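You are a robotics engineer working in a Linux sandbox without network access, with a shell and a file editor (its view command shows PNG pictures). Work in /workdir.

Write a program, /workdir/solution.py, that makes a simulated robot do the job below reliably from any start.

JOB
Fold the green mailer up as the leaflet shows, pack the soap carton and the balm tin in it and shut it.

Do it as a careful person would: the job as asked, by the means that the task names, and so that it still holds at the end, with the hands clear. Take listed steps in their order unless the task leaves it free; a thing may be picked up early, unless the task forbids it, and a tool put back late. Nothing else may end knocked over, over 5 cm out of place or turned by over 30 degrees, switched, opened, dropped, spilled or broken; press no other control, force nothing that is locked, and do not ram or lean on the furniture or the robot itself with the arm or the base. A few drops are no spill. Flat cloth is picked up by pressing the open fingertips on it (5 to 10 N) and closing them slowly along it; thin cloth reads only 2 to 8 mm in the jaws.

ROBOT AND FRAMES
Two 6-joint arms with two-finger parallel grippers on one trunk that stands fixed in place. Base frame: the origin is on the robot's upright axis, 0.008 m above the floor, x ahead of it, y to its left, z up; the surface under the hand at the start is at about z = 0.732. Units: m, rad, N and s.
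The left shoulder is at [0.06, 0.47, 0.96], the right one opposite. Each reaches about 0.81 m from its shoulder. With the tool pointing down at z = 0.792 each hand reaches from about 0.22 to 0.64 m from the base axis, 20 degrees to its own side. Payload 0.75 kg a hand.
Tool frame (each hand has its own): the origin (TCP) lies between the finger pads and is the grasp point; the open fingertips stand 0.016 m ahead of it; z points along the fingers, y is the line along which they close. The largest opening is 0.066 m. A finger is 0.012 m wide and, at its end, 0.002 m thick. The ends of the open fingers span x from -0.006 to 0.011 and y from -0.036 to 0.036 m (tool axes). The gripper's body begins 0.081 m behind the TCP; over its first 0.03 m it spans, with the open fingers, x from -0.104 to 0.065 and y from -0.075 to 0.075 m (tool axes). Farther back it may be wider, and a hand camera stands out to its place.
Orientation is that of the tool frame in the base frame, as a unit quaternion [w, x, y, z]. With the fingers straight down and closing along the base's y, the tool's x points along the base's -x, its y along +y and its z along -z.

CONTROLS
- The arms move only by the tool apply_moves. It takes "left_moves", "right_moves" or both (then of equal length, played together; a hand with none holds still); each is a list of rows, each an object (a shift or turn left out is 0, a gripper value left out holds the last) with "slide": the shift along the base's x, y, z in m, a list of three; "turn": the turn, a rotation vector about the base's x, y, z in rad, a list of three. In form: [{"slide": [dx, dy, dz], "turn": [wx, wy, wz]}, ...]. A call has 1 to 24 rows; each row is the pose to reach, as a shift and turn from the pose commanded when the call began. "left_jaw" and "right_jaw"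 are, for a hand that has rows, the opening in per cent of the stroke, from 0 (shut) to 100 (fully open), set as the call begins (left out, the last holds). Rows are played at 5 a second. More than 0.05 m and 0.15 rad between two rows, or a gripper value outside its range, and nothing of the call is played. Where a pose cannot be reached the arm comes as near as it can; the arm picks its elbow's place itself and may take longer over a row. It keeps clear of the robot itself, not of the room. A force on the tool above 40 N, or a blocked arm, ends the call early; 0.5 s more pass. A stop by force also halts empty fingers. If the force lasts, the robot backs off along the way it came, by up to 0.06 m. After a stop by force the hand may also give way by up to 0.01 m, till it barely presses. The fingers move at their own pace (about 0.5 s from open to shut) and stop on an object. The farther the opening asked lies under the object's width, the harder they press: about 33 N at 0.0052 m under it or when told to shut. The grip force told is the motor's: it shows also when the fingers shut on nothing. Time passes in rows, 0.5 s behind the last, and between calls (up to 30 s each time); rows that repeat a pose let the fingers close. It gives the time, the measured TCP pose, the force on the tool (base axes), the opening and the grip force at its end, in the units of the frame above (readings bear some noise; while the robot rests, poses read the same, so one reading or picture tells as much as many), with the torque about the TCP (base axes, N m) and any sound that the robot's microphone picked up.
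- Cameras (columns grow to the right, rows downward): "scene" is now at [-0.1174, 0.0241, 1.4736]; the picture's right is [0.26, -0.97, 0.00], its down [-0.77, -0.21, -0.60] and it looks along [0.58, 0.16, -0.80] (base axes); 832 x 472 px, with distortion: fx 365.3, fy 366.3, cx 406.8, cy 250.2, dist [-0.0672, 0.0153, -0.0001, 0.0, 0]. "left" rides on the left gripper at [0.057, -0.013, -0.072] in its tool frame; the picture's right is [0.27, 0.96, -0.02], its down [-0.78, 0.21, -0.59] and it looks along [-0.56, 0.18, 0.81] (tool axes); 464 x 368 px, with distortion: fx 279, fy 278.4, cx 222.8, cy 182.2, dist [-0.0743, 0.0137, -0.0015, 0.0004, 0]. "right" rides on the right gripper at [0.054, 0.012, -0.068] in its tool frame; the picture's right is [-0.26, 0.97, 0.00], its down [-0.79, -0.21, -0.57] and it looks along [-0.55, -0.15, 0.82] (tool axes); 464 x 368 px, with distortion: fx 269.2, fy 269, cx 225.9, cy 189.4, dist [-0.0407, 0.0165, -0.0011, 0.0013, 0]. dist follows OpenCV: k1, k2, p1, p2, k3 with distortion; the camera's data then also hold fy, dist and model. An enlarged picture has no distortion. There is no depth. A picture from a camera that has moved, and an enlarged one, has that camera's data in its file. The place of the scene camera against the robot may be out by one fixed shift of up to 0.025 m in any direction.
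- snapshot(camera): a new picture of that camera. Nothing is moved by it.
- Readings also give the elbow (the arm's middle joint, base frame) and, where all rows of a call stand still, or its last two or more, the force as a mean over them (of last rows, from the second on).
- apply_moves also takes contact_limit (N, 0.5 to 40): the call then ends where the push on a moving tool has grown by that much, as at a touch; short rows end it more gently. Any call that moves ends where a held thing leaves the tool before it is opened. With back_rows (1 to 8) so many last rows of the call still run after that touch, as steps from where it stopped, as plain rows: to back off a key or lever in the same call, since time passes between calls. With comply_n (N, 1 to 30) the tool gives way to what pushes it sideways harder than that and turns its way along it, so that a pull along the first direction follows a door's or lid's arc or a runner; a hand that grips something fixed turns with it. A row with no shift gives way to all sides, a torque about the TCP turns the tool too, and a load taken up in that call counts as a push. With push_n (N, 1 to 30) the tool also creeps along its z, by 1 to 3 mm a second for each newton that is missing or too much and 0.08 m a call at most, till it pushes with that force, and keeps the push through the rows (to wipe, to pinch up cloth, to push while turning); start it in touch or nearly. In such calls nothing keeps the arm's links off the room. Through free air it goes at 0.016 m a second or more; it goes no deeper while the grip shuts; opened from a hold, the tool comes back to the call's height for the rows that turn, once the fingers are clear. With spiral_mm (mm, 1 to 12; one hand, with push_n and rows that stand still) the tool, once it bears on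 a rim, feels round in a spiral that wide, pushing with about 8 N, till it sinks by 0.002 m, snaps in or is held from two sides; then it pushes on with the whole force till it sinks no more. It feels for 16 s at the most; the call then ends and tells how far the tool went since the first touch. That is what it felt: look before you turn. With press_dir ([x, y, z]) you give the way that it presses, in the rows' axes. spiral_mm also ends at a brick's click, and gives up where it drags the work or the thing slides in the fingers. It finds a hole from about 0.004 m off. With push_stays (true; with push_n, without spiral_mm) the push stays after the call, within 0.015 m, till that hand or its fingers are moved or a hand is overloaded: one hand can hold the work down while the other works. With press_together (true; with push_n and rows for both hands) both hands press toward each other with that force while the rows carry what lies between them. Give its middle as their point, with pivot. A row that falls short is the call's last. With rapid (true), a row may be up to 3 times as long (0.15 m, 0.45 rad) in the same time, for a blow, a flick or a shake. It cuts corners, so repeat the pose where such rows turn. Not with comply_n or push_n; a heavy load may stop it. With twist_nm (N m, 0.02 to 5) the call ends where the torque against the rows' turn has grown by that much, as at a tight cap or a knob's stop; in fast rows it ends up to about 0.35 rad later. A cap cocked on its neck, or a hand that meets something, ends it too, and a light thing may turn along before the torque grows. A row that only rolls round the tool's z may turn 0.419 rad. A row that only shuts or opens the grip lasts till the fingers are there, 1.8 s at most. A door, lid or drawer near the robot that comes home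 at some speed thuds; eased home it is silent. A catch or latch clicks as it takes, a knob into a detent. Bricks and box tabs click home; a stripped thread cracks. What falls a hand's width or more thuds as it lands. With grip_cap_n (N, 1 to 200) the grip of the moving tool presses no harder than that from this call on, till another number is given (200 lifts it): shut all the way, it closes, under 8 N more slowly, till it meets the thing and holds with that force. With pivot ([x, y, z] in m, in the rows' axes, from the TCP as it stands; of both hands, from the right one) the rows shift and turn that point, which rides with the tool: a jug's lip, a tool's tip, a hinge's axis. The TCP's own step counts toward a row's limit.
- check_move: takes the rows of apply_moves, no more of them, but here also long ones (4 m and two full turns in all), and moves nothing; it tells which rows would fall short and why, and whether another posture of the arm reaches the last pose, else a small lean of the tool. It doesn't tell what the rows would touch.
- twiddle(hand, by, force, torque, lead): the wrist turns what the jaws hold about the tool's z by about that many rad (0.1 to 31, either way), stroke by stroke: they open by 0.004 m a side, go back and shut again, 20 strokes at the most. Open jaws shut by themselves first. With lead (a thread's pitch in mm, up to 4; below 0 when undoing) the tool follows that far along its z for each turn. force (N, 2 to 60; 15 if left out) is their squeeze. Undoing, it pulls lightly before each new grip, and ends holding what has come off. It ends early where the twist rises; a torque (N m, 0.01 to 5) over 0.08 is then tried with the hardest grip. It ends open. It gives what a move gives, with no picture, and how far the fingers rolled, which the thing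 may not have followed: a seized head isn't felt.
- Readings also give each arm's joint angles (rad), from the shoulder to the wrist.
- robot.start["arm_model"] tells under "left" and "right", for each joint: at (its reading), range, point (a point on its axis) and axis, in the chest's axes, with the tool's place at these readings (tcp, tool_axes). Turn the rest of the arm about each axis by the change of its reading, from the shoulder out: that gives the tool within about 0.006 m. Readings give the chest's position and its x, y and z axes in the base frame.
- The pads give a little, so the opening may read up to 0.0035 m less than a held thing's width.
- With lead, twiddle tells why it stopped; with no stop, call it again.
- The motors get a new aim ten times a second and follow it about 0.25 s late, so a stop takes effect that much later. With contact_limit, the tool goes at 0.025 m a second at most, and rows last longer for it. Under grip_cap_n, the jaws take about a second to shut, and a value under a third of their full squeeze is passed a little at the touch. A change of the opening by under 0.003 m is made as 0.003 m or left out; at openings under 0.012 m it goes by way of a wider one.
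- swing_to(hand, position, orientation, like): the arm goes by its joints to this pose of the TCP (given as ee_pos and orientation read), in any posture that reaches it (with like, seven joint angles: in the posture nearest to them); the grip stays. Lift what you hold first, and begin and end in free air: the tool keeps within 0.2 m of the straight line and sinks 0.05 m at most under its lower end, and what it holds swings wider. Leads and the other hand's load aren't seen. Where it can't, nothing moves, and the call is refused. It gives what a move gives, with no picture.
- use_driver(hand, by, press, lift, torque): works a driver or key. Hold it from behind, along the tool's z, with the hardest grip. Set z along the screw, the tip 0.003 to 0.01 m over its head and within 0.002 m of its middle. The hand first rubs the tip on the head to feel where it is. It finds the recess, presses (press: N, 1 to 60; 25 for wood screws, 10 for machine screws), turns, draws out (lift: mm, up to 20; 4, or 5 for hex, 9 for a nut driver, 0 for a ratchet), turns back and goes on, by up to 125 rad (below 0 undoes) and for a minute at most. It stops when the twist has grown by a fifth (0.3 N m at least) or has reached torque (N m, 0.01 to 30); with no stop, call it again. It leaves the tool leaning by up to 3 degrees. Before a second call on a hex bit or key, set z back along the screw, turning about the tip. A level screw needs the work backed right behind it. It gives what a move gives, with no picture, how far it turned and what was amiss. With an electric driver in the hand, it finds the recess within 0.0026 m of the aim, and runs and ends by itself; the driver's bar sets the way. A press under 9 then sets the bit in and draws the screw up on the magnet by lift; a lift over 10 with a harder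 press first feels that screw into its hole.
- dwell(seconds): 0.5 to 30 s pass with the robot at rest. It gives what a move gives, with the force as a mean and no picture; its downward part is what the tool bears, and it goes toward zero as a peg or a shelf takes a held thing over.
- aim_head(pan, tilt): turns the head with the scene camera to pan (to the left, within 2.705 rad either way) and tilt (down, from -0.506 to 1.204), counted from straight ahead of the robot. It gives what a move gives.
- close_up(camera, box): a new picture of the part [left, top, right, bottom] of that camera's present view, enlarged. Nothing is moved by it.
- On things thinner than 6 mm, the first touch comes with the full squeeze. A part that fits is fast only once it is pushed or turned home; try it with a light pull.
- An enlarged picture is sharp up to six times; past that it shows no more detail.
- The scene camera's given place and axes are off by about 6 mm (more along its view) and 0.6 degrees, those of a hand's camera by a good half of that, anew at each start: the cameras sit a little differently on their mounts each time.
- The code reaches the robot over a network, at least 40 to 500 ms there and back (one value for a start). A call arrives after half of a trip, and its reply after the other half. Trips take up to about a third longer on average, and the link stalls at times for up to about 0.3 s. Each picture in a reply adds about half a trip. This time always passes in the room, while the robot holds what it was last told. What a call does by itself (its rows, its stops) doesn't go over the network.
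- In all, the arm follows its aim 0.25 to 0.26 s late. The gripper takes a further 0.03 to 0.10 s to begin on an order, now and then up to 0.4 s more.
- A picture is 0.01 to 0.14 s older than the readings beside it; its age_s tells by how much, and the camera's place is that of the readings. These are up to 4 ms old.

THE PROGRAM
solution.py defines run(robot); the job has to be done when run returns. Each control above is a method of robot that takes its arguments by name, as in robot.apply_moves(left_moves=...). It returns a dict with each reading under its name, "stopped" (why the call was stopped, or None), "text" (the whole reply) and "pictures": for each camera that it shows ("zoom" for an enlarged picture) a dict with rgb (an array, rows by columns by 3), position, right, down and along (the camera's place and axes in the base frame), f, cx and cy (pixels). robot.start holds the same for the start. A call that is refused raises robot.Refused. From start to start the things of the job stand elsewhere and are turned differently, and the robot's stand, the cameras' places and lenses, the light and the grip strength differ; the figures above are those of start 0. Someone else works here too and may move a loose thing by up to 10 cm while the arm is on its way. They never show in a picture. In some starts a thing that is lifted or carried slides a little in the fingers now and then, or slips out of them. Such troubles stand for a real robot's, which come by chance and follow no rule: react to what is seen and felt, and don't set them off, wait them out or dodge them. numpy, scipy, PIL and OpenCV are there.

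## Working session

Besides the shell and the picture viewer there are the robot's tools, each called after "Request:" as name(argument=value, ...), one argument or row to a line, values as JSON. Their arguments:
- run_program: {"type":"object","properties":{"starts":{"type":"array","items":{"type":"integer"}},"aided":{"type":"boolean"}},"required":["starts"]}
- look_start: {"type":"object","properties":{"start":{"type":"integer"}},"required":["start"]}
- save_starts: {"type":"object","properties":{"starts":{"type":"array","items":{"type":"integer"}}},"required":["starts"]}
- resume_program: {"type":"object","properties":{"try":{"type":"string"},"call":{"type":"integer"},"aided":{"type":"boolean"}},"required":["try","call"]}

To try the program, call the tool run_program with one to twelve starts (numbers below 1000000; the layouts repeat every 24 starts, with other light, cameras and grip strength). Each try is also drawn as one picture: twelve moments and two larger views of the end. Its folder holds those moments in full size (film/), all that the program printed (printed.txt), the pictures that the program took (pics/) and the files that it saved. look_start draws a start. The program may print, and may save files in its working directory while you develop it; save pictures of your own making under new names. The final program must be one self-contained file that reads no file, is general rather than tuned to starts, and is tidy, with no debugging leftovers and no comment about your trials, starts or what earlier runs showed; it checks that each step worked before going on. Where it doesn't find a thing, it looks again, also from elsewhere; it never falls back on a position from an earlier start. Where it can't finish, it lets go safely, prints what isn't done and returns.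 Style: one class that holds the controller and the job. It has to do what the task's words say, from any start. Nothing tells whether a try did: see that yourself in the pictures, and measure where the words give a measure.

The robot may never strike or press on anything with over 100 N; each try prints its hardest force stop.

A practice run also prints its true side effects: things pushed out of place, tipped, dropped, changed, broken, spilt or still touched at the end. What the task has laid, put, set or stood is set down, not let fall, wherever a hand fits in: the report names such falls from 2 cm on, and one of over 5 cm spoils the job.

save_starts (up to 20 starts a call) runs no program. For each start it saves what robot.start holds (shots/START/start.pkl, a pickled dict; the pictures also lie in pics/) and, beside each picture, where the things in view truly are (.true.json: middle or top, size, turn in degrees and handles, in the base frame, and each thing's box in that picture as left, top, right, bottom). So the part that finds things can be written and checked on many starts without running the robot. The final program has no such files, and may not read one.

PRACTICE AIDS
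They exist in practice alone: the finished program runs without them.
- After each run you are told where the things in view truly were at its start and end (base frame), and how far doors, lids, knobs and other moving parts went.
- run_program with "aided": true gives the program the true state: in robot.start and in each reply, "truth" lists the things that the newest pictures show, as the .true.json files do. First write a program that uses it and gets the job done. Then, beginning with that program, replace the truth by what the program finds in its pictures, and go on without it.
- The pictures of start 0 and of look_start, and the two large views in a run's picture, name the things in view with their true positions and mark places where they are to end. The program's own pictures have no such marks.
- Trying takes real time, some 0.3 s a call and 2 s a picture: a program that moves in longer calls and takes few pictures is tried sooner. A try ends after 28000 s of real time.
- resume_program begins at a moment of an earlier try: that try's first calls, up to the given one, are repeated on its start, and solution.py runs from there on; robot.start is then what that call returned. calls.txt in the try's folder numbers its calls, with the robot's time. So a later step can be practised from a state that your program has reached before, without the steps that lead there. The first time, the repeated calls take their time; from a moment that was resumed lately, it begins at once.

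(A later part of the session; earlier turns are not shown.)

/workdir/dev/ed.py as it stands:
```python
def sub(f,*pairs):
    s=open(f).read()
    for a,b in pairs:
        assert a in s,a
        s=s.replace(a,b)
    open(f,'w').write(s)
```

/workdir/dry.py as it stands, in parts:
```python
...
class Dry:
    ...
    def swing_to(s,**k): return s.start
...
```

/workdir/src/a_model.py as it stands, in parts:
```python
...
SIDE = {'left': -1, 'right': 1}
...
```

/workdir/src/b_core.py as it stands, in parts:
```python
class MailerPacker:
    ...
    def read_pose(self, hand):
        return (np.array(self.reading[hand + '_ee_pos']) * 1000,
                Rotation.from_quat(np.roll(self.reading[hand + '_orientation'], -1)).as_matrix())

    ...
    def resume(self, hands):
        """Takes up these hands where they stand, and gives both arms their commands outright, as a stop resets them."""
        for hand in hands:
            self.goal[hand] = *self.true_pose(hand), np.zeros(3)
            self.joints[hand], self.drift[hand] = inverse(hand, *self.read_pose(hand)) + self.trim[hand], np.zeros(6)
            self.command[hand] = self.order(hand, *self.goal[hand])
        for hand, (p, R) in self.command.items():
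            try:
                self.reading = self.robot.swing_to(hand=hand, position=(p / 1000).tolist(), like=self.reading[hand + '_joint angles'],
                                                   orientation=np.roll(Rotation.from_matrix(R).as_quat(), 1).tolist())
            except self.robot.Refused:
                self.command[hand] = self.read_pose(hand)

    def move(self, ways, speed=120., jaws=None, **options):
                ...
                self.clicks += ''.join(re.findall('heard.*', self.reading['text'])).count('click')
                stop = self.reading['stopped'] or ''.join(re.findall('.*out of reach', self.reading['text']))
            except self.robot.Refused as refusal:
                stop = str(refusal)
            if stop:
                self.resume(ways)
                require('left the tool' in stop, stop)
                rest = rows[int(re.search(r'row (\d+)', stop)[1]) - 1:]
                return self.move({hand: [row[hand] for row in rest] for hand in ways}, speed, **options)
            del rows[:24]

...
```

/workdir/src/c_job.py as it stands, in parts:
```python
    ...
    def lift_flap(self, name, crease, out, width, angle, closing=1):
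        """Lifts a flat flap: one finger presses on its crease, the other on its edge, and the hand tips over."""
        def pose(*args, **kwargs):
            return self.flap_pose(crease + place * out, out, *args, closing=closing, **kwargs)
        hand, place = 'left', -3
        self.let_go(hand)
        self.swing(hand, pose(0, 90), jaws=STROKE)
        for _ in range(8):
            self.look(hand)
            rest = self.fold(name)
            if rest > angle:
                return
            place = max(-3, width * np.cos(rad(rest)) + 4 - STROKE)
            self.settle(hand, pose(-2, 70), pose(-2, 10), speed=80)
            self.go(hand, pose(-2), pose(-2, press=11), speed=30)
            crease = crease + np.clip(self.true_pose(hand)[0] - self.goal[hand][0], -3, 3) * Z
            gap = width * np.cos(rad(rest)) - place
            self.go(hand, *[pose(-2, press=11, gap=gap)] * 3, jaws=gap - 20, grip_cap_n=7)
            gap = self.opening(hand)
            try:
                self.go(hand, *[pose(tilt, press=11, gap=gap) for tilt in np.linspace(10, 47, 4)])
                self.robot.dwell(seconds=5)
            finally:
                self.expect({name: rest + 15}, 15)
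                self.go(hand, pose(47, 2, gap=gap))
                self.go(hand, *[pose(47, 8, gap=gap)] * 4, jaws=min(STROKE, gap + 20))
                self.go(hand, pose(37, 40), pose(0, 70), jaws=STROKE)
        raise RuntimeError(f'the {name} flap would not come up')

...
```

Request:
run_program(
  starts=[55,48,104,25,27,34],
  aided=true,
)

```text
start 55: the program ran to its end; ended at 661 s after 316 calls; force stops 1, the hardest at 40 N; side effects: order box left back ear is still touched; order box right inner is still touched; picture: runs/087_start55/film.png
truly, at the start (base frame, m): green mailer middle [0.459, 0.202, 0.738], turned -61.0 degrees; soap carton middle [0.495, -0.212, 0.754], turned -43.0 degrees; green mailer inside top [0.463, 0.204, 0.739], turned -61.0 degrees; balm tin middle [0.589, -0.164, 0.753], turned -101.0 degrees; green mailer left outer wall middle [0.398, 0.311, 0.738], turned to -0.0 degrees (shut 90.0, open 0.0); green mailer front wall middle [0.383, 0.159, 0.738], turned to 0.0 degrees (shut 90.0, open 0.0); green mailer left front ear middle [0.327, 0.26, 0.738], turned to -0.0 degrees (shut 90.0, open 0.0); green mailer left wall top middle [0.381, 0.342, 0.738], turned to 0.0 degrees (shut 90.0, open 0.0); green mailer back wall middle [0.536, 0.246, 0.738], turned to -0.0 degrees (shut 90.0, open 0.0); green mailer left back ear middle [0.478, 0.345, 0.738], turned to 0.0 degrees (shut 90.0, open 0.0); green mailer left inner wall middle [0.364, 0.371, 0.738], turned to 0.0 degrees (shut 90.0, open 0.0); green mailer right front ear middle [0.44, 0.06, 0.738], turned to -0.0 degrees (shut 90.0, open 0.0); green mailer right outer wall middle [0.521, 0.093, 0.738], turned to -0.0 degrees (shut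 90.0, open 0.0); green mailer right back ear middle [0.591, 0.145, 0.738], turned to 0.0 degrees (shut 90.0, open 0.0); green mailer left lid wing middle [0.56, 0.38, 0.738], turned to 0.0 degrees (shut 90.0, open 0.0); green mailer lid middle [0.611, 0.288, 0.738], turned to -0.0 degrees (shut 90.0, open 0.0)
truly, at the end (base frame, m): green mailer middle [0.321, 0.108, 0.74], turned -92.0 degrees; soap carton middle [0.495, -0.212, 0.754], turned -43.0 degrees; green mailer inside top [0.325, 0.108, 0.741], turned -92.0 degrees; balm tin middle [0.589, -0.164, 0.753], turned -101.0 degrees; green mailer right back ear middle [0.351, 0.018, 0.772], turned to 89.5 degrees (shut 90.0, open 0.0); green mailer left back ear middle [0.357, 0.197, 0.769], turned to 90.7 degrees (shut 90.0, open 0.0); green mailer right inner wall middle [0.319, 0.024, 0.776], turned to 104.6 degrees (shut 90.0, open 0.0); green mailer right outer wall middle [0.318, 0.015, 0.773], turned to 89.6 degrees (shut 90.0, open 0.0); green mailer right wall top middle [0.318, 0.019, 0.806], turned to 70.4 degrees (shut 90.0, open 0.0); green mailer right front ear middle [0.284, 0.02, 0.774], turned to 89.5 degrees (shut 90.0, open 0.0); green mailer left front ear middle [0.29, 0.199, 0.77], turned to 92.2 degrees (shut 90.0, open 0.0); green mailer left outer wall middle [0.325, 0.233, 0.741], turned to 7.9 degrees (shut 90.0, open 0.0); green mailer left wall top middle [0.326, 0.267, 0.745], turned to 1.1 degrees (shut 90.0, open 0.0); green mailer left lid wing middle [0.405, 0.213, 0.851], turned to 0.1 degrees (shut 90.0, open 0.0); green mailer back wall middle [0.379, 0.107, 0.771], turned to 88.3 degrees (shut 90.0, open 0.0); green mailer right lid wing middle [0.397, 0.003, 0.856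], turned to 1.3 degrees (shut 90.0, open 0.0)
truly, parts that move: green mailer left outer wall turns from 90 (shut) to 0 (open) degrees: -0 at the start, -0.2 to 22.7 on the way, 7.9 at the end; green mailer front wall turns from 90 (shut) to 0 (open) degrees: 0 at the start, 0 to 140.9 on the way, 84.3 at the end; green mailer left front ear turns from 90 (shut) to 0 (open) degrees: -0 at the start, -9.4 to 156.1 on the way, 92.2 at the end; green mailer left wall top turns from 90 (shut) to 0 (open) degrees: 0 at the start, -0.1 to 1.3 on the way, 1.1 at the end; green mailer back wall turns from 90 (shut) to 0 (open) degrees: -0 at the start, -0.1 to 136 on the way, 88.3 at the end; green mailer left back ear turns from 90 (shut) to 0 (open) degrees: 0 at the start, -2.1 to 140.4 on the way, 90.7 at the end; green mailer left inner wall turns from 90 (shut) to 0 (open) degrees: 0 at the start, -0.1 to 0.7 on the way, 0.7 at the end; green mailer right front ear turns from 90 (shut) to 0 (open) degrees: -0 at the start, -9.4 to 149.4 on the way, 89.5 at the end

start 48: the program ran to its end; ended at 137 s after 80 calls; force stops 0; side effects: order box flap is still touched; picture: runs/087_start48/film.png
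truly, at the start (base frame, m): green mailer middle [0.363, 0.258, 0.734], turned -64.0 degrees; soap carton middle [0.342, -0.065, 0.75], turned 96.0 degrees; green mailer inside top [0.367, 0.26, 0.735], turned -64.0 degrees; balm tin middle [0.441, -0.099, 0.749], turned 28.0 degrees; order board middle [0.377, -0.089, 0.736], turned -105.0 degrees; green mailer right front ear middle [0.335, 0.117, 0.734], turned to -0.0 degrees (shut 90.0, open 0.0); green mailer right inner wall middle [0.447, 0.083, 0.734], turned to 0.0 degrees (shut 90.0, open 0.0); green mailer left back ear middle [0.392, 0.399, 0.734], turned to 0.0 degrees (shut 90.0, open 0.0); green mailer left lid wing middle [0.475, 0.428, 0.734], turned to 0.0 degrees (shut 90.0, open 0.0); green mailer right wall top middle [0.432, 0.114, 0.734], turned to 0.0 degrees (shut 90.0, open 0.0); green mailer back wall middle [0.443, 0.296, 0.734], turned to -0.0 degrees (shut 90.0, open 0.0); green mailer lid middle [0.521, 0.333, 0.734], turned to -0.0 degrees (shut 90.0, open 0.0); green mailer right outer wall middle [0.417, 0.145, 0.734], turned to -0.0 degrees (shut 90.0, open 0.0); green mailer left outer wall middle [0.309, 0.371, 0.734], turned to -0.0 degrees (shut 90.0, open 0.0); green mailer left wall top middle [0.294, 0.402, 0.734], turned to 0.0 degrees (shut 90.0, open 0.0); green mailer tuck flap middle [0.595, 0.369, 0.734], turned to -0.0 degrees (shut 90.0, open 0.0)
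truly, at the end (base frame, m): green mailer middle [0.368, 0.26, 0.734], turned -65.0 degrees; soap carton middle [0.342, -0.065, 0.75], turned 96.0 degrees; green mailer inside top [0.372, 0.261, 0.735], turned -65.0 degrees; balm tin middle [0.441, -0.099, 0.749], turned 28.0 degrees; green mailer tuck flap middle [0.584, 0.361, 0.76], turned to 70.5 degrees (shut 90.0, open 0.0); green mailer lid middle [0.526, 0.334, 0.734], turned to 0.0 degrees (shut 90.0, open 0.0); green mailer right lid wing middle [0.571, 0.239, 0.734], turned to 0.1 degrees (shut 90.0, open 0.0); green mailer left lid wing middle [0.481, 0.429, 0.734], turned to 0.1 degrees (shut 90.0, open 0.0); green mailer back wall middle [0.448, 0.297, 0.734], turned to -0.0 degrees (shut 90.0, open 0.0); mailer leaflet middle [0.762, 0.334, 0.865], turned -70.0 degrees; green mailer right back ear middle [0.495, 0.192, 0.734], turned to 0.0 degrees (shut 90.0, open 0.0); green mailer left back ear middle [0.397, 0.4, 0.734], turned to 0.0 degrees (shut 90.0, open 0.0); green mailer right outer wall middle [0.421, 0.146, 0.734], turned to 0.0 degrees (shut 90.0, open 0.0); green mailer left outer wall middle [0.315, 0.373, 0.734], turned to 0.0 degrees (shut 90.0, open 0.0); green mailer right wall top middle [0.436, 0.115, 0.734], turned to -0.0 degrees (shut 90.0, open 0.0); green mailer left wall top middle [0.3, 0.404, 0.734], turned to -0.0 degrees (shut 90.0, open 0.0)
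truly, parts that move: green mailer right front ear turns from 90 (shut) to 0 (open) degrees: -0 at the start, -0 to -0 on the way, -0 at the end; green mailer right inner wall turns from 90 (shut) to 0 (open) degrees: 0 at the start, 0 to 0 on the way, 0 at the end; green mailer left back ear turns from 90 (shut) to 0 (open) degrees: 0 at the start, 0 to 0 on the way, 0 at the end; green mailer left lid wing turns from 90 (shut) to 0 (open) degrees: 0 at the start, 0 to 0.1 on the way, 0.1 at the end; green mailer right wall top turns from 90 (shut) to 0 (open) degrees: 0 at the start, 0 to 0 on the way, -0 at the end; green mailer back wall turns from 90 (shut) to 0 (open) degrees: -0 at the start, -0 to -0 on the way, -0 at the end; green mailer lid turns from 90 (shut) to 0 (open) degrees: -0 at the start, -0 to -0 on the way, 0 at the end; green mailer right outer wall turns from 90 (shut) to 0 (open) degrees: -0 at the start, -0 to -0 on the way, 0 at the end

start 104: the program ran to its end; ended at 79 s after 50 calls; force stops 0; side effects: none; picture: runs/087_start104/film.png
truly, at the start (base frame, m): green mailer middle [0.295, 0.204, 0.734], turned -49.0 degrees; soap carton middle [0.39, -0.247, 0.75], turned 82.0 degrees; green mailer inside top [0.298, 0.207, 0.735], turned -49.0 degrees; balm tin middle [0.365, -0.153, 0.749], turned -127.0 degrees; order board middle [0.373, -0.207, 0.736], turned 23.0 degrees; green mailer back wall middle [0.362, 0.262, 0.734], turned to -0.0 degrees (shut 90.0, open 0.0); green mailer right back ear middle [0.436, 0.174, 0.734], turned to 0.0 degrees (shut 90.0, open 0.0); green mailer right outer wall middle [0.377, 0.11, 0.734], turned to -0.0 degrees (shut 90.0, open 0.0); green mailer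 lid middle [0.427, 0.318, 0.734], turned to -0.0 degrees (shut 90.0, open 0.0); green mailer right lid wing middle [0.497, 0.239, 0.734], turned to 0.0 degrees (shut 90.0, open 0.0); green mailer right wall top middle [0.4, 0.083, 0.734], turned to 0.0 degrees (shut 90.0, open 0.0); green mailer front wall middle [0.229, 0.147, 0.734], turned to 0.0 degrees (shut 90.0, open 0.0); green mailer left back ear middle [0.286, 0.348, 0.734], turned to 0.0 degrees (shut 90.0, open 0.0); green mailer right front ear middle [0.305, 0.061, 0.734], turned to -0.0 degrees (shut 90.0, open 0.0); green mailer left outer wall middle [0.214, 0.299, 0.734], turned to -0.0 degrees (shut 90.0, open 0.0); green mailer right inner wall middle [0.422, 0.057, 0.734], turned to 0.0 degrees (shut 90.0, open 0.0)
truly, at the end (base frame, m): green mailer middle [0.296, 0.204, 0.734], turned -50.0 degrees; soap carton middle [0.39, -0.247, 0.75], turned 82.0 degrees; green mailer inside top [0.299, 0.207, 0.735], turned -50.0 degrees; balm tin middle [0.365, -0.153, 0.749], turned -127.0 degrees; green mailer tuck flap middle [0.489, 0.368, 0.747], turned to 28.3 degrees (shut 90.0, open 0.0); green mailer lid middle [0.429, 0.317, 0.734], turned to 0.1 degrees (shut 90.0, open 0.0); green mailer right lid wing middle [0.497, 0.237, 0.734], turned to 0.0 degrees (shut 90.0, open 0.0); green mailer left lid wing middle [0.361, 0.397, 0.734], turned to 0.0 degrees (shut 90.0, open 0.0); green mailer back wall middle [0.363, 0.261, 0.734], turned to -0.0 degrees (shut 90.0, open 0.0); green mailer right back ear middle [0.436, 0.172, 0.734], turned to 0.0 degrees (shut 90.0, open 0.0); green mailer left back ear middle [0.288, 0.348, 0.734], turned to 0.0 degrees (shut 90.0, open 0.0); order board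 middle [0.373, -0.207, 0.736], turned 23.0 degrees; green mailer right outer wall middle [0.376, 0.109, 0.734], turned to 0.0 degrees (shut 90.0, open 0.0); green mailer left outer wall middle [0.215, 0.3, 0.734], turned to 0.0 degrees (shut 90.0, open 0.0); mailer leaflet middle [0.738, 0.242, 0.865], turned -68.0 degrees; green mailer right wall top middle [0.399, 0.082, 0.734], turned to 0.0 degrees (shut 90.0, open 0.0)
truly, parts that move: green mailer back wall turns from 90 (shut) to 0 (open) degrees: -0 at the start, -0 to -0 on the way, -0 at the end; green mailer right back ear turns from 90 (shut) to 0 (open) degrees: 0 at the start, 0 to 0 on the way, 0 at the end; green mailer right outer wall turns from 90 (shut) to 0 (open) degrees: -0 at the start, -0 to -0 on the way, 0 at the end; green mailer lid turns from 90 (shut) to 0 (open) degrees: -0 at the start, -0 to 0.1 on the way, 0.1 at the end; green mailer right lid wing turns from 90 (shut) to 0 (open) degrees: 0 at the start, 0 to 0 on the way, 0 at the end; green mailer right wall top turns from 90 (shut) to 0 (open) degrees: 0 at the start, 0 to 0 on the way, 0 at the end; green mailer front wall turns from 90 (shut) to 0 (open) degrees: 0 at the start, 0 to 0 on the way, 0 at the end; green mailer left back ear turns from 90 (shut) to 0 (open) degrees: 0 at the start, 0 to 0 on the way, 0 at the end

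start 25: the program ran to its end; ended at 632 s after 281 calls; force stops 0; side effects: order box left back ear is still touched; order box right inner is still touched; picture: runs/087_start25/film.png
truly, at the start (base frame, m): green mailer middle [0.377, 0.041, 0.738], turned -134.0 degrees; soap carton middle [0.357, -0.359, 0.754], turned -40.0 degrees; green mailer inside top [0.38, 0.038, 0.74], turned -134.0 degrees; balm tin middle [0.383, -0.293, 0.753], turned 168.0 degrees; order board middle [0.376, -0.323, 0.741], turned -40.0 degrees; green mailer right lid wing middle [0.43, -0.157, 0.738], turned to 0.0 degrees (shut 90.0, open 0.0); green mailer right front ear middle [0.235, 0.019, 0.738], turned to -0.0 degrees (shut 90.0, open 0.0); green mailer right outer wall middle [0.29, -0.049, 0.738], turned to -0.0 degrees (shut 90.0, open 0.0); green mailer right wall top middle [0.266, -0.074, 0.738], turned to 0.0 degrees (shut 90.0, open 0.0); green mailer tuck flap middle [0.562, -0.138, 0.738], turned to -0.0 degrees (shut 90.0, open 0.0); green mailer front wall middle [0.314, 0.102, 0.738], turned to 0.0 degrees (shut 90.0, open 0.0); green mailer right inner wall middle [0.242, -0.099, 0.738], turned to 0.0 degrees (shut 90.0, open 0.0); green mailer right back ear middle [0.36, -0.102, 0.738], turned to 0.0 degrees (shut 90.0, open 0.0); green mailer lid middle [0.503, -0.081, 0.738], turned to -0.0 degrees (shut 90.0, open 0.0); green mailer back wall middle [0.441, -0.021, 0.738], turned to -0.0 degrees (shut 90.0, open 0.0); green mailer left front ear middle [0.395, 0.184, 0.738], turned to -0.0 degrees (shut 90.0, open 0.0)
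truly, at the end (base frame, m): green mailer middle [0.331, 0.112, 0.738], turned -90.0 degrees; soap carton middle [0.357, -0.359, 0.754], turned -40.0 degrees; green mailer inside top [0.335, 0.112, 0.74], turned -90.0 degrees; balm tin middle [0.383, -0.293, 0.753], turned 168.0 degrees; green mailer right outer wall middle [0.331, 0.018, 0.77], turned to 89.9 degrees (shut 90.0, open 0.0); green mailer right inner wall middle [0.331, 0.025, 0.773], turned to 109.3 degrees (shut 90.0, open 0.0); green mailer right back ear middle [0.362, 0.021, 0.769], turned to 89.5 degrees (shut 90.0, open 0.0); green mailer left back ear middle [0.363, 0.201, 0.769], turned to 91.0 degrees (shut 90.0, open 0.0); green mailer right wall top middle [0.331, 0.021, 0.803], turned to 69.4 degrees (shut 90.0, open 0.0); green mailer right front ear middle [0.295, 0.022, 0.771], turned to 89.5 degrees (shut 90.0, open 0.0); green mailer left front ear middle [0.296, 0.198, 0.771], turned to 99.5 degrees (shut 90.0, open 0.0); green mailer left outer wall middle [0.332, 0.236, 0.743], turned to 7.7 degrees (shut 90.0, open 0.0); green mailer left lid wing middle [0.408, 0.216, 0.853], turned to 0.1 degrees (shut 90.0, open 0.0); green mailer left wall top middle [0.332, 0.271, 0.747], turned to 1.1 degrees (shut 90.0, open 0.0); green mailer back wall middle [0.388, 0.111, 0.77], turned to 89.9 degrees (shut 90.0, open 0.0); green mailer right lid wing middle [0.406, 0.006, 0.853], turned to 1.2 degrees (shut 90.0, open 0.0)
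truly, parts that move: green mailer right lid wing turns from 90 (shut) to 0 (open) degrees: 0 at the start, 0 to 1.3 on the way, 1.2 at the end; green mailer right front ear turns from 90 (shut) to 0 (open) degrees: -0 at the start, -6.2 to 149.6 on the way, 89.5 at the end; green mailer right outer wall turns from 90 (shut) to 0 (open) degrees: -0 at the start, -2 to 89.9 on the way, 89.9 at the end; green mailer right wall top turns from 90 (shut) to 0 (open) degrees: 0 at the start, 0 to 90.8 on the way, 69.4 at the end; green mailer tuck flap turns from 90 (shut) to 0 (open) degrees: -0 at the start, -6.4 to 89 on the way, 20.9 at the end; green mailer front wall turns from 90 (shut) to 0 (open) degrees: 0 at the start, 0 to 139 on the way, 83.1 at the end; green mailer right inner wall turns from 90 (shut) to 0 (open) degrees: 0 at the start, 0 to 109.3 on the way, 109.3 at the end; green mailer right back ear turns from 90 (shut) to 0 (open) degrees: 0 at the start, -3.3 to 147.2 on the way, 89.5 at the end

start 27: the program ran to its end; ended at 91 s after 51 calls; force stops 0; side effects: order box flap is still touched; picture: runs/087_start27/film.png
truly, at the start (base frame, m): green mailer middle [0.297, 0.154, 0.738], turned -77.0 degrees; soap carton middle [0.519, -0.045, 0.753], turned -124.0 degrees; green mailer inside top [0.301, 0.155, 0.739], turned -77.0 degrees; balm tin middle [0.6, -0.1, 0.753], turned -105.0 degrees; green mailer left lid wing middle [0.443, 0.298, 0.738], turned to 0.0 degrees (shut 90.0, open 0.0); green mailer left back ear middle [0.355, 0.286, 0.738], turned to 0.0 degrees (shut 90.0, open 0.0); mailer leaflet middle [0.635, 0.392, 0.869], turned -61.0 degrees; green mailer lid middle [0.467, 0.195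, 0.738], turned to -0.0 degrees (shut 90.0, open 0.0); green mailer back wall middle [0.383, 0.175, 0.738], turned to -0.0 degrees (shut 90.0, open 0.0); green mailer left outer wall middle [0.268, 0.276, 0.738], turned to -0.0 degrees (shut 90.0, open 0.0); green mailer left wall top middle [0.26, 0.31, 0.738], turned to 0.0 degrees (shut 90.0, open 0.0); green mailer tuck flap middle [0.548, 0.214, 0.738], turned to -0.0 degrees (shut 90.0, open 0.0); green mailer left inner wall middle [0.252, 0.343, 0.738], turned to 0.0 degrees (shut 90.0, open 0.0); green mailer right lid wing middle [0.492, 0.093, 0.738], turned to 0.0 degrees (shut 90.0, open 0.0); green mailer right back ear middle [0.408, 0.063, 0.738], turned to 0.0 degrees (shut 90.0, open 0.0); green mailer front wall middle [0.212, 0.134, 0.738], turned to 0.0 degrees (shut 90.0, open 0.0)
truly, at the end (base frame, m): green mailer middle [0.297, 0.155, 0.738], turned -77.0 degrees; soap carton middle [0.519, -0.045, 0.753], turned -124.0 degrees; green mailer inside top [0.301, 0.156, 0.74], turned -77.0 degrees; balm tin middle [0.6, -0.1, 0.753], turned -105.0 degrees; green mailer tuck flap middle [0.53, 0.208, 0.764], turned to 68.6 degrees (shut 90.0, open 0.0); green mailer lid middle [0.467, 0.194, 0.738], turned to 0.0 degrees (shut 90.0, open 0.0); green mailer right lid wing middle [0.491, 0.091, 0.738], turned to 0.0 degrees (shut 90.0, open 0.0); green mailer left lid wing middle [0.444, 0.296, 0.738], turned to 0.0 degrees (shut 90.0, open 0.0); green mailer back wall middle [0.383, 0.175, 0.738], turned to -0.0 degrees (shut 90.0, open 0.0); green mailer right back ear middle [0.407, 0.062, 0.738], turned to 0.0 degrees (shut 90.0, open 0.0); green mailer left back ear middle [0.356, 0.286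, 0.738], turned to 0.0 degrees (shut 90.0, open 0.0); mailer leaflet middle [0.635, 0.392, 0.869], turned -61.0 degrees; order board middle [0.55, -0.053, 0.74], turned -123.0 degrees; green mailer right outer wall middle [0.324, 0.033, 0.738], turned to 0.0 degrees (shut 90.0, open 0.0); green mailer left outer wall middle [0.269, 0.277, 0.738], turned to 0.0 degrees (shut 90.0, open 0.0); green mailer right wall top middle [0.332, -0.001, 0.738], turned to -0.0 degrees (shut 90.0, open 0.0)
truly, parts that move: green mailer left lid wing turns from 90 (shut) to 0 (open) degrees: 0 at the start, 0 to 0 on the way, 0 at the end; green mailer left back ear turns from 90 (shut) to 0 (open) degrees: 0 at the start, 0 to 0 on the way, 0 at the end; green mailer lid turns from 90 (shut) to 0 (open) degrees: -0 at the start, -0 to -0 on the way, 0 at the end; green mailer back wall turns from 90 (shut) to 0 (open) degrees: -0 at the start, -0 to -0 on the way, -0 at the end; green mailer left outer wall turns from 90 (shut) to 0 (open) degrees: -0 at the start, -0 to -0 on the way, 0 at the end; green mailer left wall top turns from 90 (shut) to 0 (open) degrees: 0 at the start, 0 to 0 on the way, 0 at the end; green mailer tuck flap turns from 90 (shut) to 0 (open) degrees: -0 at the start, -0 to 69.8 on the way, 68.6 at the end; green mailer left inner wall turns from 90 (shut) to 0 (open) degrees: 0 at the start, 0 to 0 on the way, 0 at the end

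start 34: the program ran to its end; ended at 581 s after 271 calls; force stops 0; side effects: order box left back ear is still touched; picture: runs/087_start34/film.png
truly, at the start (base frame, m): green mailer middle [0.331, 0.165, 0.737], turned -88.0 degrees; soap carton middle [0.331, -0.12, 0.755], turned 168.0 degrees; green mailer inside top [0.335, 0.165, 0.738], turned -88.0 degrees; balm tin middle [0.357, -0.193, 0.754], turned -92.0 degrees; green mailer back wall middle [0.419, 0.168, 0.737], turned to -0.0 degrees (shut 90.0, open 0.0); green mailer left back ear middle [0.414, 0.283, 0.737], turned to 0.0 degrees (shut 90.0, open 0.0); green mailer left outer wall middle [0.327, 0.29, 0.737], turned to -0.0 degrees (shut 90.0, open 0.0); green mailer left wall top middle [0.326, 0.325, 0.737], turned to 0.0 degrees (shut 90.0, open 0.0); green mailer front wall middle [0.243, 0.163, 0.737], turned to 0.0 degrees (shut 90.0, open 0.0); green mailer lid middle [0.505, 0.17, 0.737], turned to -0.0 degrees (shut 90.0, open 0.0); green mailer left front ear middle [0.241, 0.277, 0.737], turned to -0.0 degrees (shut 90.0, open 0.0); green mailer left lid wing middle [0.502, 0.275, 0.737], turned to 0.0 degrees (shut 90.0, open 0.0); green mailer left inner wall middle [0.325, 0.359, 0.737], turned to 0.0 degrees (shut 90.0, open 0.0); green mailer right back ear middle [0.421, 0.053, 0.737], turned to 0.0 degrees (shut 90.0, open 0.0); green mailer right outer wall middle [0.335, 0.04, 0.737], turned to -0.0 degrees (shut 90.0, open 0.0); green mailer right front ear middle [0.248, 0.048, 0.737], turned to -0.0 degrees (shut 90.0, open 0.0)
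truly, at the end (base frame, m): green mailer middle [0.337, 0.112, 0.737], turned -90.0 degrees; soap carton middle [0.331, -0.12, 0.755], turned 168.0 degrees; green mailer inside top [0.341, 0.112, 0.739], turned -90.0 degrees; balm tin middle [0.357, -0.193, 0.754], turned -92.0 degrees; green mailer right outer wall middle [0.338, 0.019, 0.769], turned to 89.7 degrees (shut 90.0, open 0.0); green mailer right inner wall middle [0.338, 0.026, 0.771], turned to 103.2 degrees (shut 90.0, open 0.0); green mailer right back ear middle [0.371, 0.022, 0.768], turned to 89.5 degrees (shut 90.0, open 0.0); green mailer left back ear middle [0.369, 0.203, 0.768], turned to 89.6 degrees (shut 90.0, open 0.0); green mailer right wall top middle [0.338, 0.022, 0.801], turned to 76.0 degrees (shut 90.0, open 0.0); green mailer right front ear middle [0.303, 0.022, 0.77], turned to 89.5 degrees (shut 90.0, open 0.0); green mailer left outer wall middle [0.336, 0.237, 0.741], turned to 7.9 degrees (shut 90.0, open 0.0); green mailer left front ear middle [0.302, 0.2, 0.77], turned to 94.5 degrees (shut 90.0, open 0.0); green mailer left wall top middle [0.336, 0.272, 0.746], turned to 0.9 degrees (shut 90.0, open 0.0); green mailer left lid wing middle [0.418, 0.218, 0.85], turned to 0.0 degrees (shut 90.0, open 0.0); green mailer back wall middle [0.395, 0.113, 0.769], turned to 87.3 degrees (shut 90.0, open 0.0); green mailer right lid wing middle [0.42, 0.008, 0.85], turned to -0.5 degrees (shut 90.0, open 0.0)
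truly, parts that move: green mailer back wall turns from 90 (shut) to 0 (open) degrees: -0 at the start, -0.1 to 135.7 on the way, 87.3 at the end; green mailer left back ear turns from 90 (shut) to 0 (open) degrees: 0 at the start, -1.7 to 143.8 on the way, 89.6 at the end; green mailer left outer wall turns from 90 (shut) to 0 (open) degrees: -0 at the start, -0.2 to 23 on the way, 7.9 at the end; green mailer left wall top turns from 90 (shut) to 0 (open) degrees: 0 at the start, 0 to 0.9 on the way, 0.9 at the end; green mailer front wall turns from 90 (shut) to 0 (open) degrees: 0 at the start, 0 to 139.5 on the way, 83.4 at the end; green mailer lid turns from 90 (shut) to 0 (open) degrees: -0 at the start, -47 to 9.3 on the way, -26.2 at the end; green mailer left front ear turns from 90 (shut) to 0 (open) degrees: -0 at the start, -6.7 to 159.9 on the way, 94.5 at the end; green mailer left lid wing turns from 90 (shut) to 0 (open) degrees: 0 at the start, 0 to 0.1 on the way, 0 at the end
```

```bash
cd /workdir; sed -i "s/grep -E '!|#stop' \$d\/log.txt/grep -E '!|#stop' \$d\/log.txt | grep -v -E 'left the tool|tight.* 0.0[12]\$'/" rs; ./rs 084 16; python3 - <<'EOF'
import cv2,glob,numpy as np
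ims=[cv2.resize(cv2.imread(f),(660,400),interpolation=cv2.INTER_AREA) for f in sorted(glob.glob('/workdir/runs/084_*/leaflet.jpg'))]
while len(ims)<6: ims.append(0*ims[0])
cv2.imwrite('/workdir/tmp/m.png',np.vstack([np.hstack(ims[i:i+2]) for i in (0,2,4)]))
EOF
```

```text
## runs/084_* grep: runs/084_*/log.txt: No such file or directory
grep: runs/084_*/log.txt: No such file or directory
Traceback (most recent call last):
  File "<stdin>", line 3, in <module>
IndexError: list index out of range
```

View /workdir/tmp/m.png

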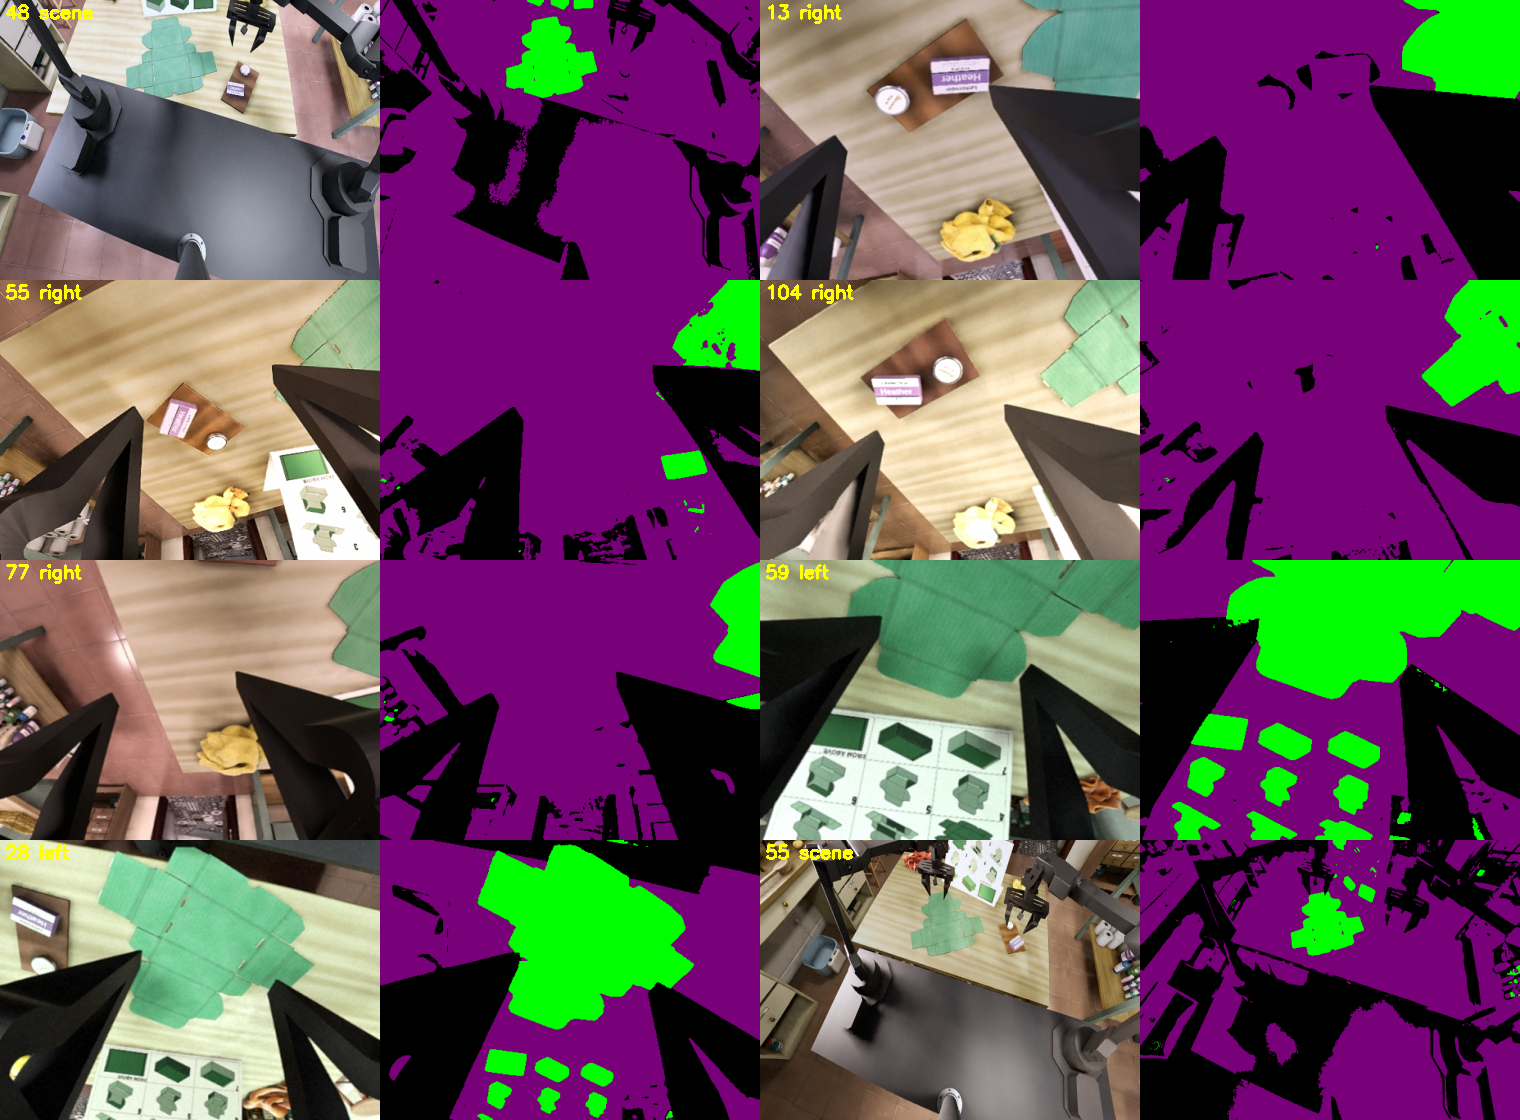

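```bash
cd /workdir && for d in runs/087_*; do echo $d; tail -2 $d/log.txt | head -1| cut -c1-160; done; ./rs 087 8 | grep -v Traceback; python3 - <<'EOF'
import cv2,glob,numpy as np
print(glob.glob('/workdir/runs/087_*/leaflet.jpg'))
EOF
```

```text
runs/087_start104
TypeError: Dev.move() takes 2 positional arguments but 3 were given
runs/087_start25
TypeError: Dev.move() takes 2 positional arguments but 3 were given
runs/087_start27
TypeError: Dev.move() takes 2 positional arguments but 3 were given
runs/087_start34
TypeError: Dev.move() takes 2 positional arguments but 3 were given
runs/087_start48
TypeError: Dev.move() takes 2 positional arguments but 3 were given
runs/087_start55
TypeError: Dev.move() takes 2 positional arguments but 3 were given
## runs/087_start104 29 ===== fetch
50  ! ^^^^^^^^^^^^^^^^^
## runs/087_start25 236 ===== fold_ear_right_front
281  ! side
## runs/087_start27 30 ===== fetch
8 hand !NOFIT 0/0 [0. 0. 0.]
51  ! ^^^^^^^^^^^^^^^^^
## runs/087_start34 226 ===== fold_ear_right_front
203  !tight jaws rq1 0.03
271  ! side
## runs/087_start48 29 ===== fetch
80  ! ^^^^^^^^^^^^^^^^^
## runs/087_start55 313 ===== pinch_right
142 #stop apply_moves stopped in row 7 (left hand): the force on the tool passed its limit at 40 N (the readings are from after the stop); the command
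147  ! Trouble: stopped in row 7 (left hand): the force on the tool passed its limit at 40 N (the readings are from after the stop); the commanded pos
316  !  *[pose(15)] * 3, pose(28), jaws=15, speed=30, grip_cap_n=200)
[]
```

```bash
cd /workdir && sed -i 's/for hand in ways}, speed, \*\*options)/for hand in ways}, speed=speed, **options)/' src/b_core.py && ./lg 087_55 136 147 130; for d in runs/087_*; do echo -n "$d: "; grep -E 'lift_flap l [-0-9]+,[-0-9]+,-?[0-6] ' $d/log.txt | awk '{split($4,a,",");split($6,f,",");printf "%s/%s ",a[3],f[3]}'; echo; done
```

```text
136 swing l -27,-87,94 e-2,-1,1 F7,8,-3 w65.8 g0 M390,231,-95,t0 b=51
137 fit 168/197 388,234,733,-95 off 2,-3,3,-0 t0 b=51 tuck=18
138 handfit 96/97 [ 1.1 -1.  -0.5]
139 lift_flap l -27,-92,10 e-2,-1,-2 F-1,0,4 w65.8 g0 M390,231,-95,t0 b=51
140 lift_flap l -26,-91,2 e-1,0,0 F2,1,22 w65.5 g0 M390,231,-95,t0 b=51
141 lift_flap l -25,-89,2 e0,0,0 F-6,-8,21 w61.5 g7 M390,231,-95,t0 b=51
142 #stop apply_moves stopped in row 7 (left hand): the force on the tool passed its limit at 40 N (the readings are from after th
143 #stop swing_to stopped (left hand): the held thing left the tool; the commanded pose is now the measured one
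144 lift_flap l -24,-85,19 e1,0,0 F2,2,-1 w43.0 g1 M383,233,-94,t1 b=48 f=10
145 lift_flap l -24,-81,25 e1,-2,-2 F-4,-8,2 w43.2 g1 M383,233,-94,t1 b=48 f=10
146 lift_flap l -25,-83,30 e0,-4,-4 F4,11,-9 w65.8 g0 M387,232,-95,t0 b=48 f=10
147 lift_flap l -24,-92,73 e1,-1,0 F6,8,-5 w66.0 g0 M386,233,-94,t0 b=44 f=10
147 ! Trouble: stopped in row 7 (left hand): the force on the tool passed its limit at 40 N (the readings are from after the stop)
runs/087_start104: 2/23 3/10 2/19 3/12 
runs/087_start25: 2/20 2/9 2/18 2/12 3/16 3/6 2/16 2/9 1/15 1/13 1/21 2/19 1/20 2/18 
runs/087_start27: 2/19 2/8 1/18 2/10 
runs/087_start34: 2/18 2/11 2/17 2/9 2/17 2/8 2/14 2/10 3/26 3/20 2/17 3/18 3/20 4/17 
runs/087_start48: 1/15 1/7 1/19 1/11 1/18 1/9 1/17 1/9 1/20 1/11 
runs/087_start55: 2/18 2/9 1/19 2/12 2/16 2/9 2/13 2/6 1/17 2/9 1/14 2/8 1/19 2/10 2/22 2/21 2/22 2/18 2/19 2/14 
```

```bash
cd /workdir && python3 - <<'EOF'
import sys; sys.path.insert(0,'dev'); sys.dont_write_bytecode=True
from ed import sub
sub('src/c_job.py',("press=11","press=9"),("for tilt in np.linspace(10, 47, 4)])","for tilt in np.linspace(10, 47, 4)], speed=45)"))
sub('src/b_core.py',
('''        for hand, (p, R) in self.command.items():
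            try:
                self.reading = self.robot.swing_to(hand=hand, position=(p / 1000).tolist(), like=self.reading[hand + '_joint angles'],
                                                   orientation=np.roll(Rotation.from_matrix(R).as_quat(), 1).tolist())
            except self.robot.Refused:
                self.command[hand] = self.read_pose(hand)
''','''        for _ in range(3):
            if all(map(self.anchor, SIDE)):
                break

    def anchor(self, hand):
        """Gives an arm its command outright, as any stop resets it; tells whether that went without a new stop."""
        p, R = self.command[hand]
        try:
            self.reading = self.robot.swing_to(
                hand=hand, position=(p / 1000).tolist(), like=self.reading[hand + '_joint angles'],
                orientation=np.roll(Rotation.from_matrix(R).as_quat(), 1).tolist())
        except self.robot.Refused:
            self.command[hand] = self.read_pose(hand)
            return True
        return not self.reading['stopped']
'''),
('"""Takes up these hands where they stand, and gives both arms their commands outright, as a stop resets them."""','"""Takes up these hands where they stand."""'))
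EOF
./mk a2; ./dr 9 | head -5
```

```text
 113 take right {'right wing/hull0': '1/15:10'} [ 40.  50.  67.  59.  57. -47.]
 378 check_lid left {'tuck/hull0': '1/20:0'} [-22.  -7. 130. -27.  49.  83.]
calls 383
364 !tight swing lq4 0.01
```

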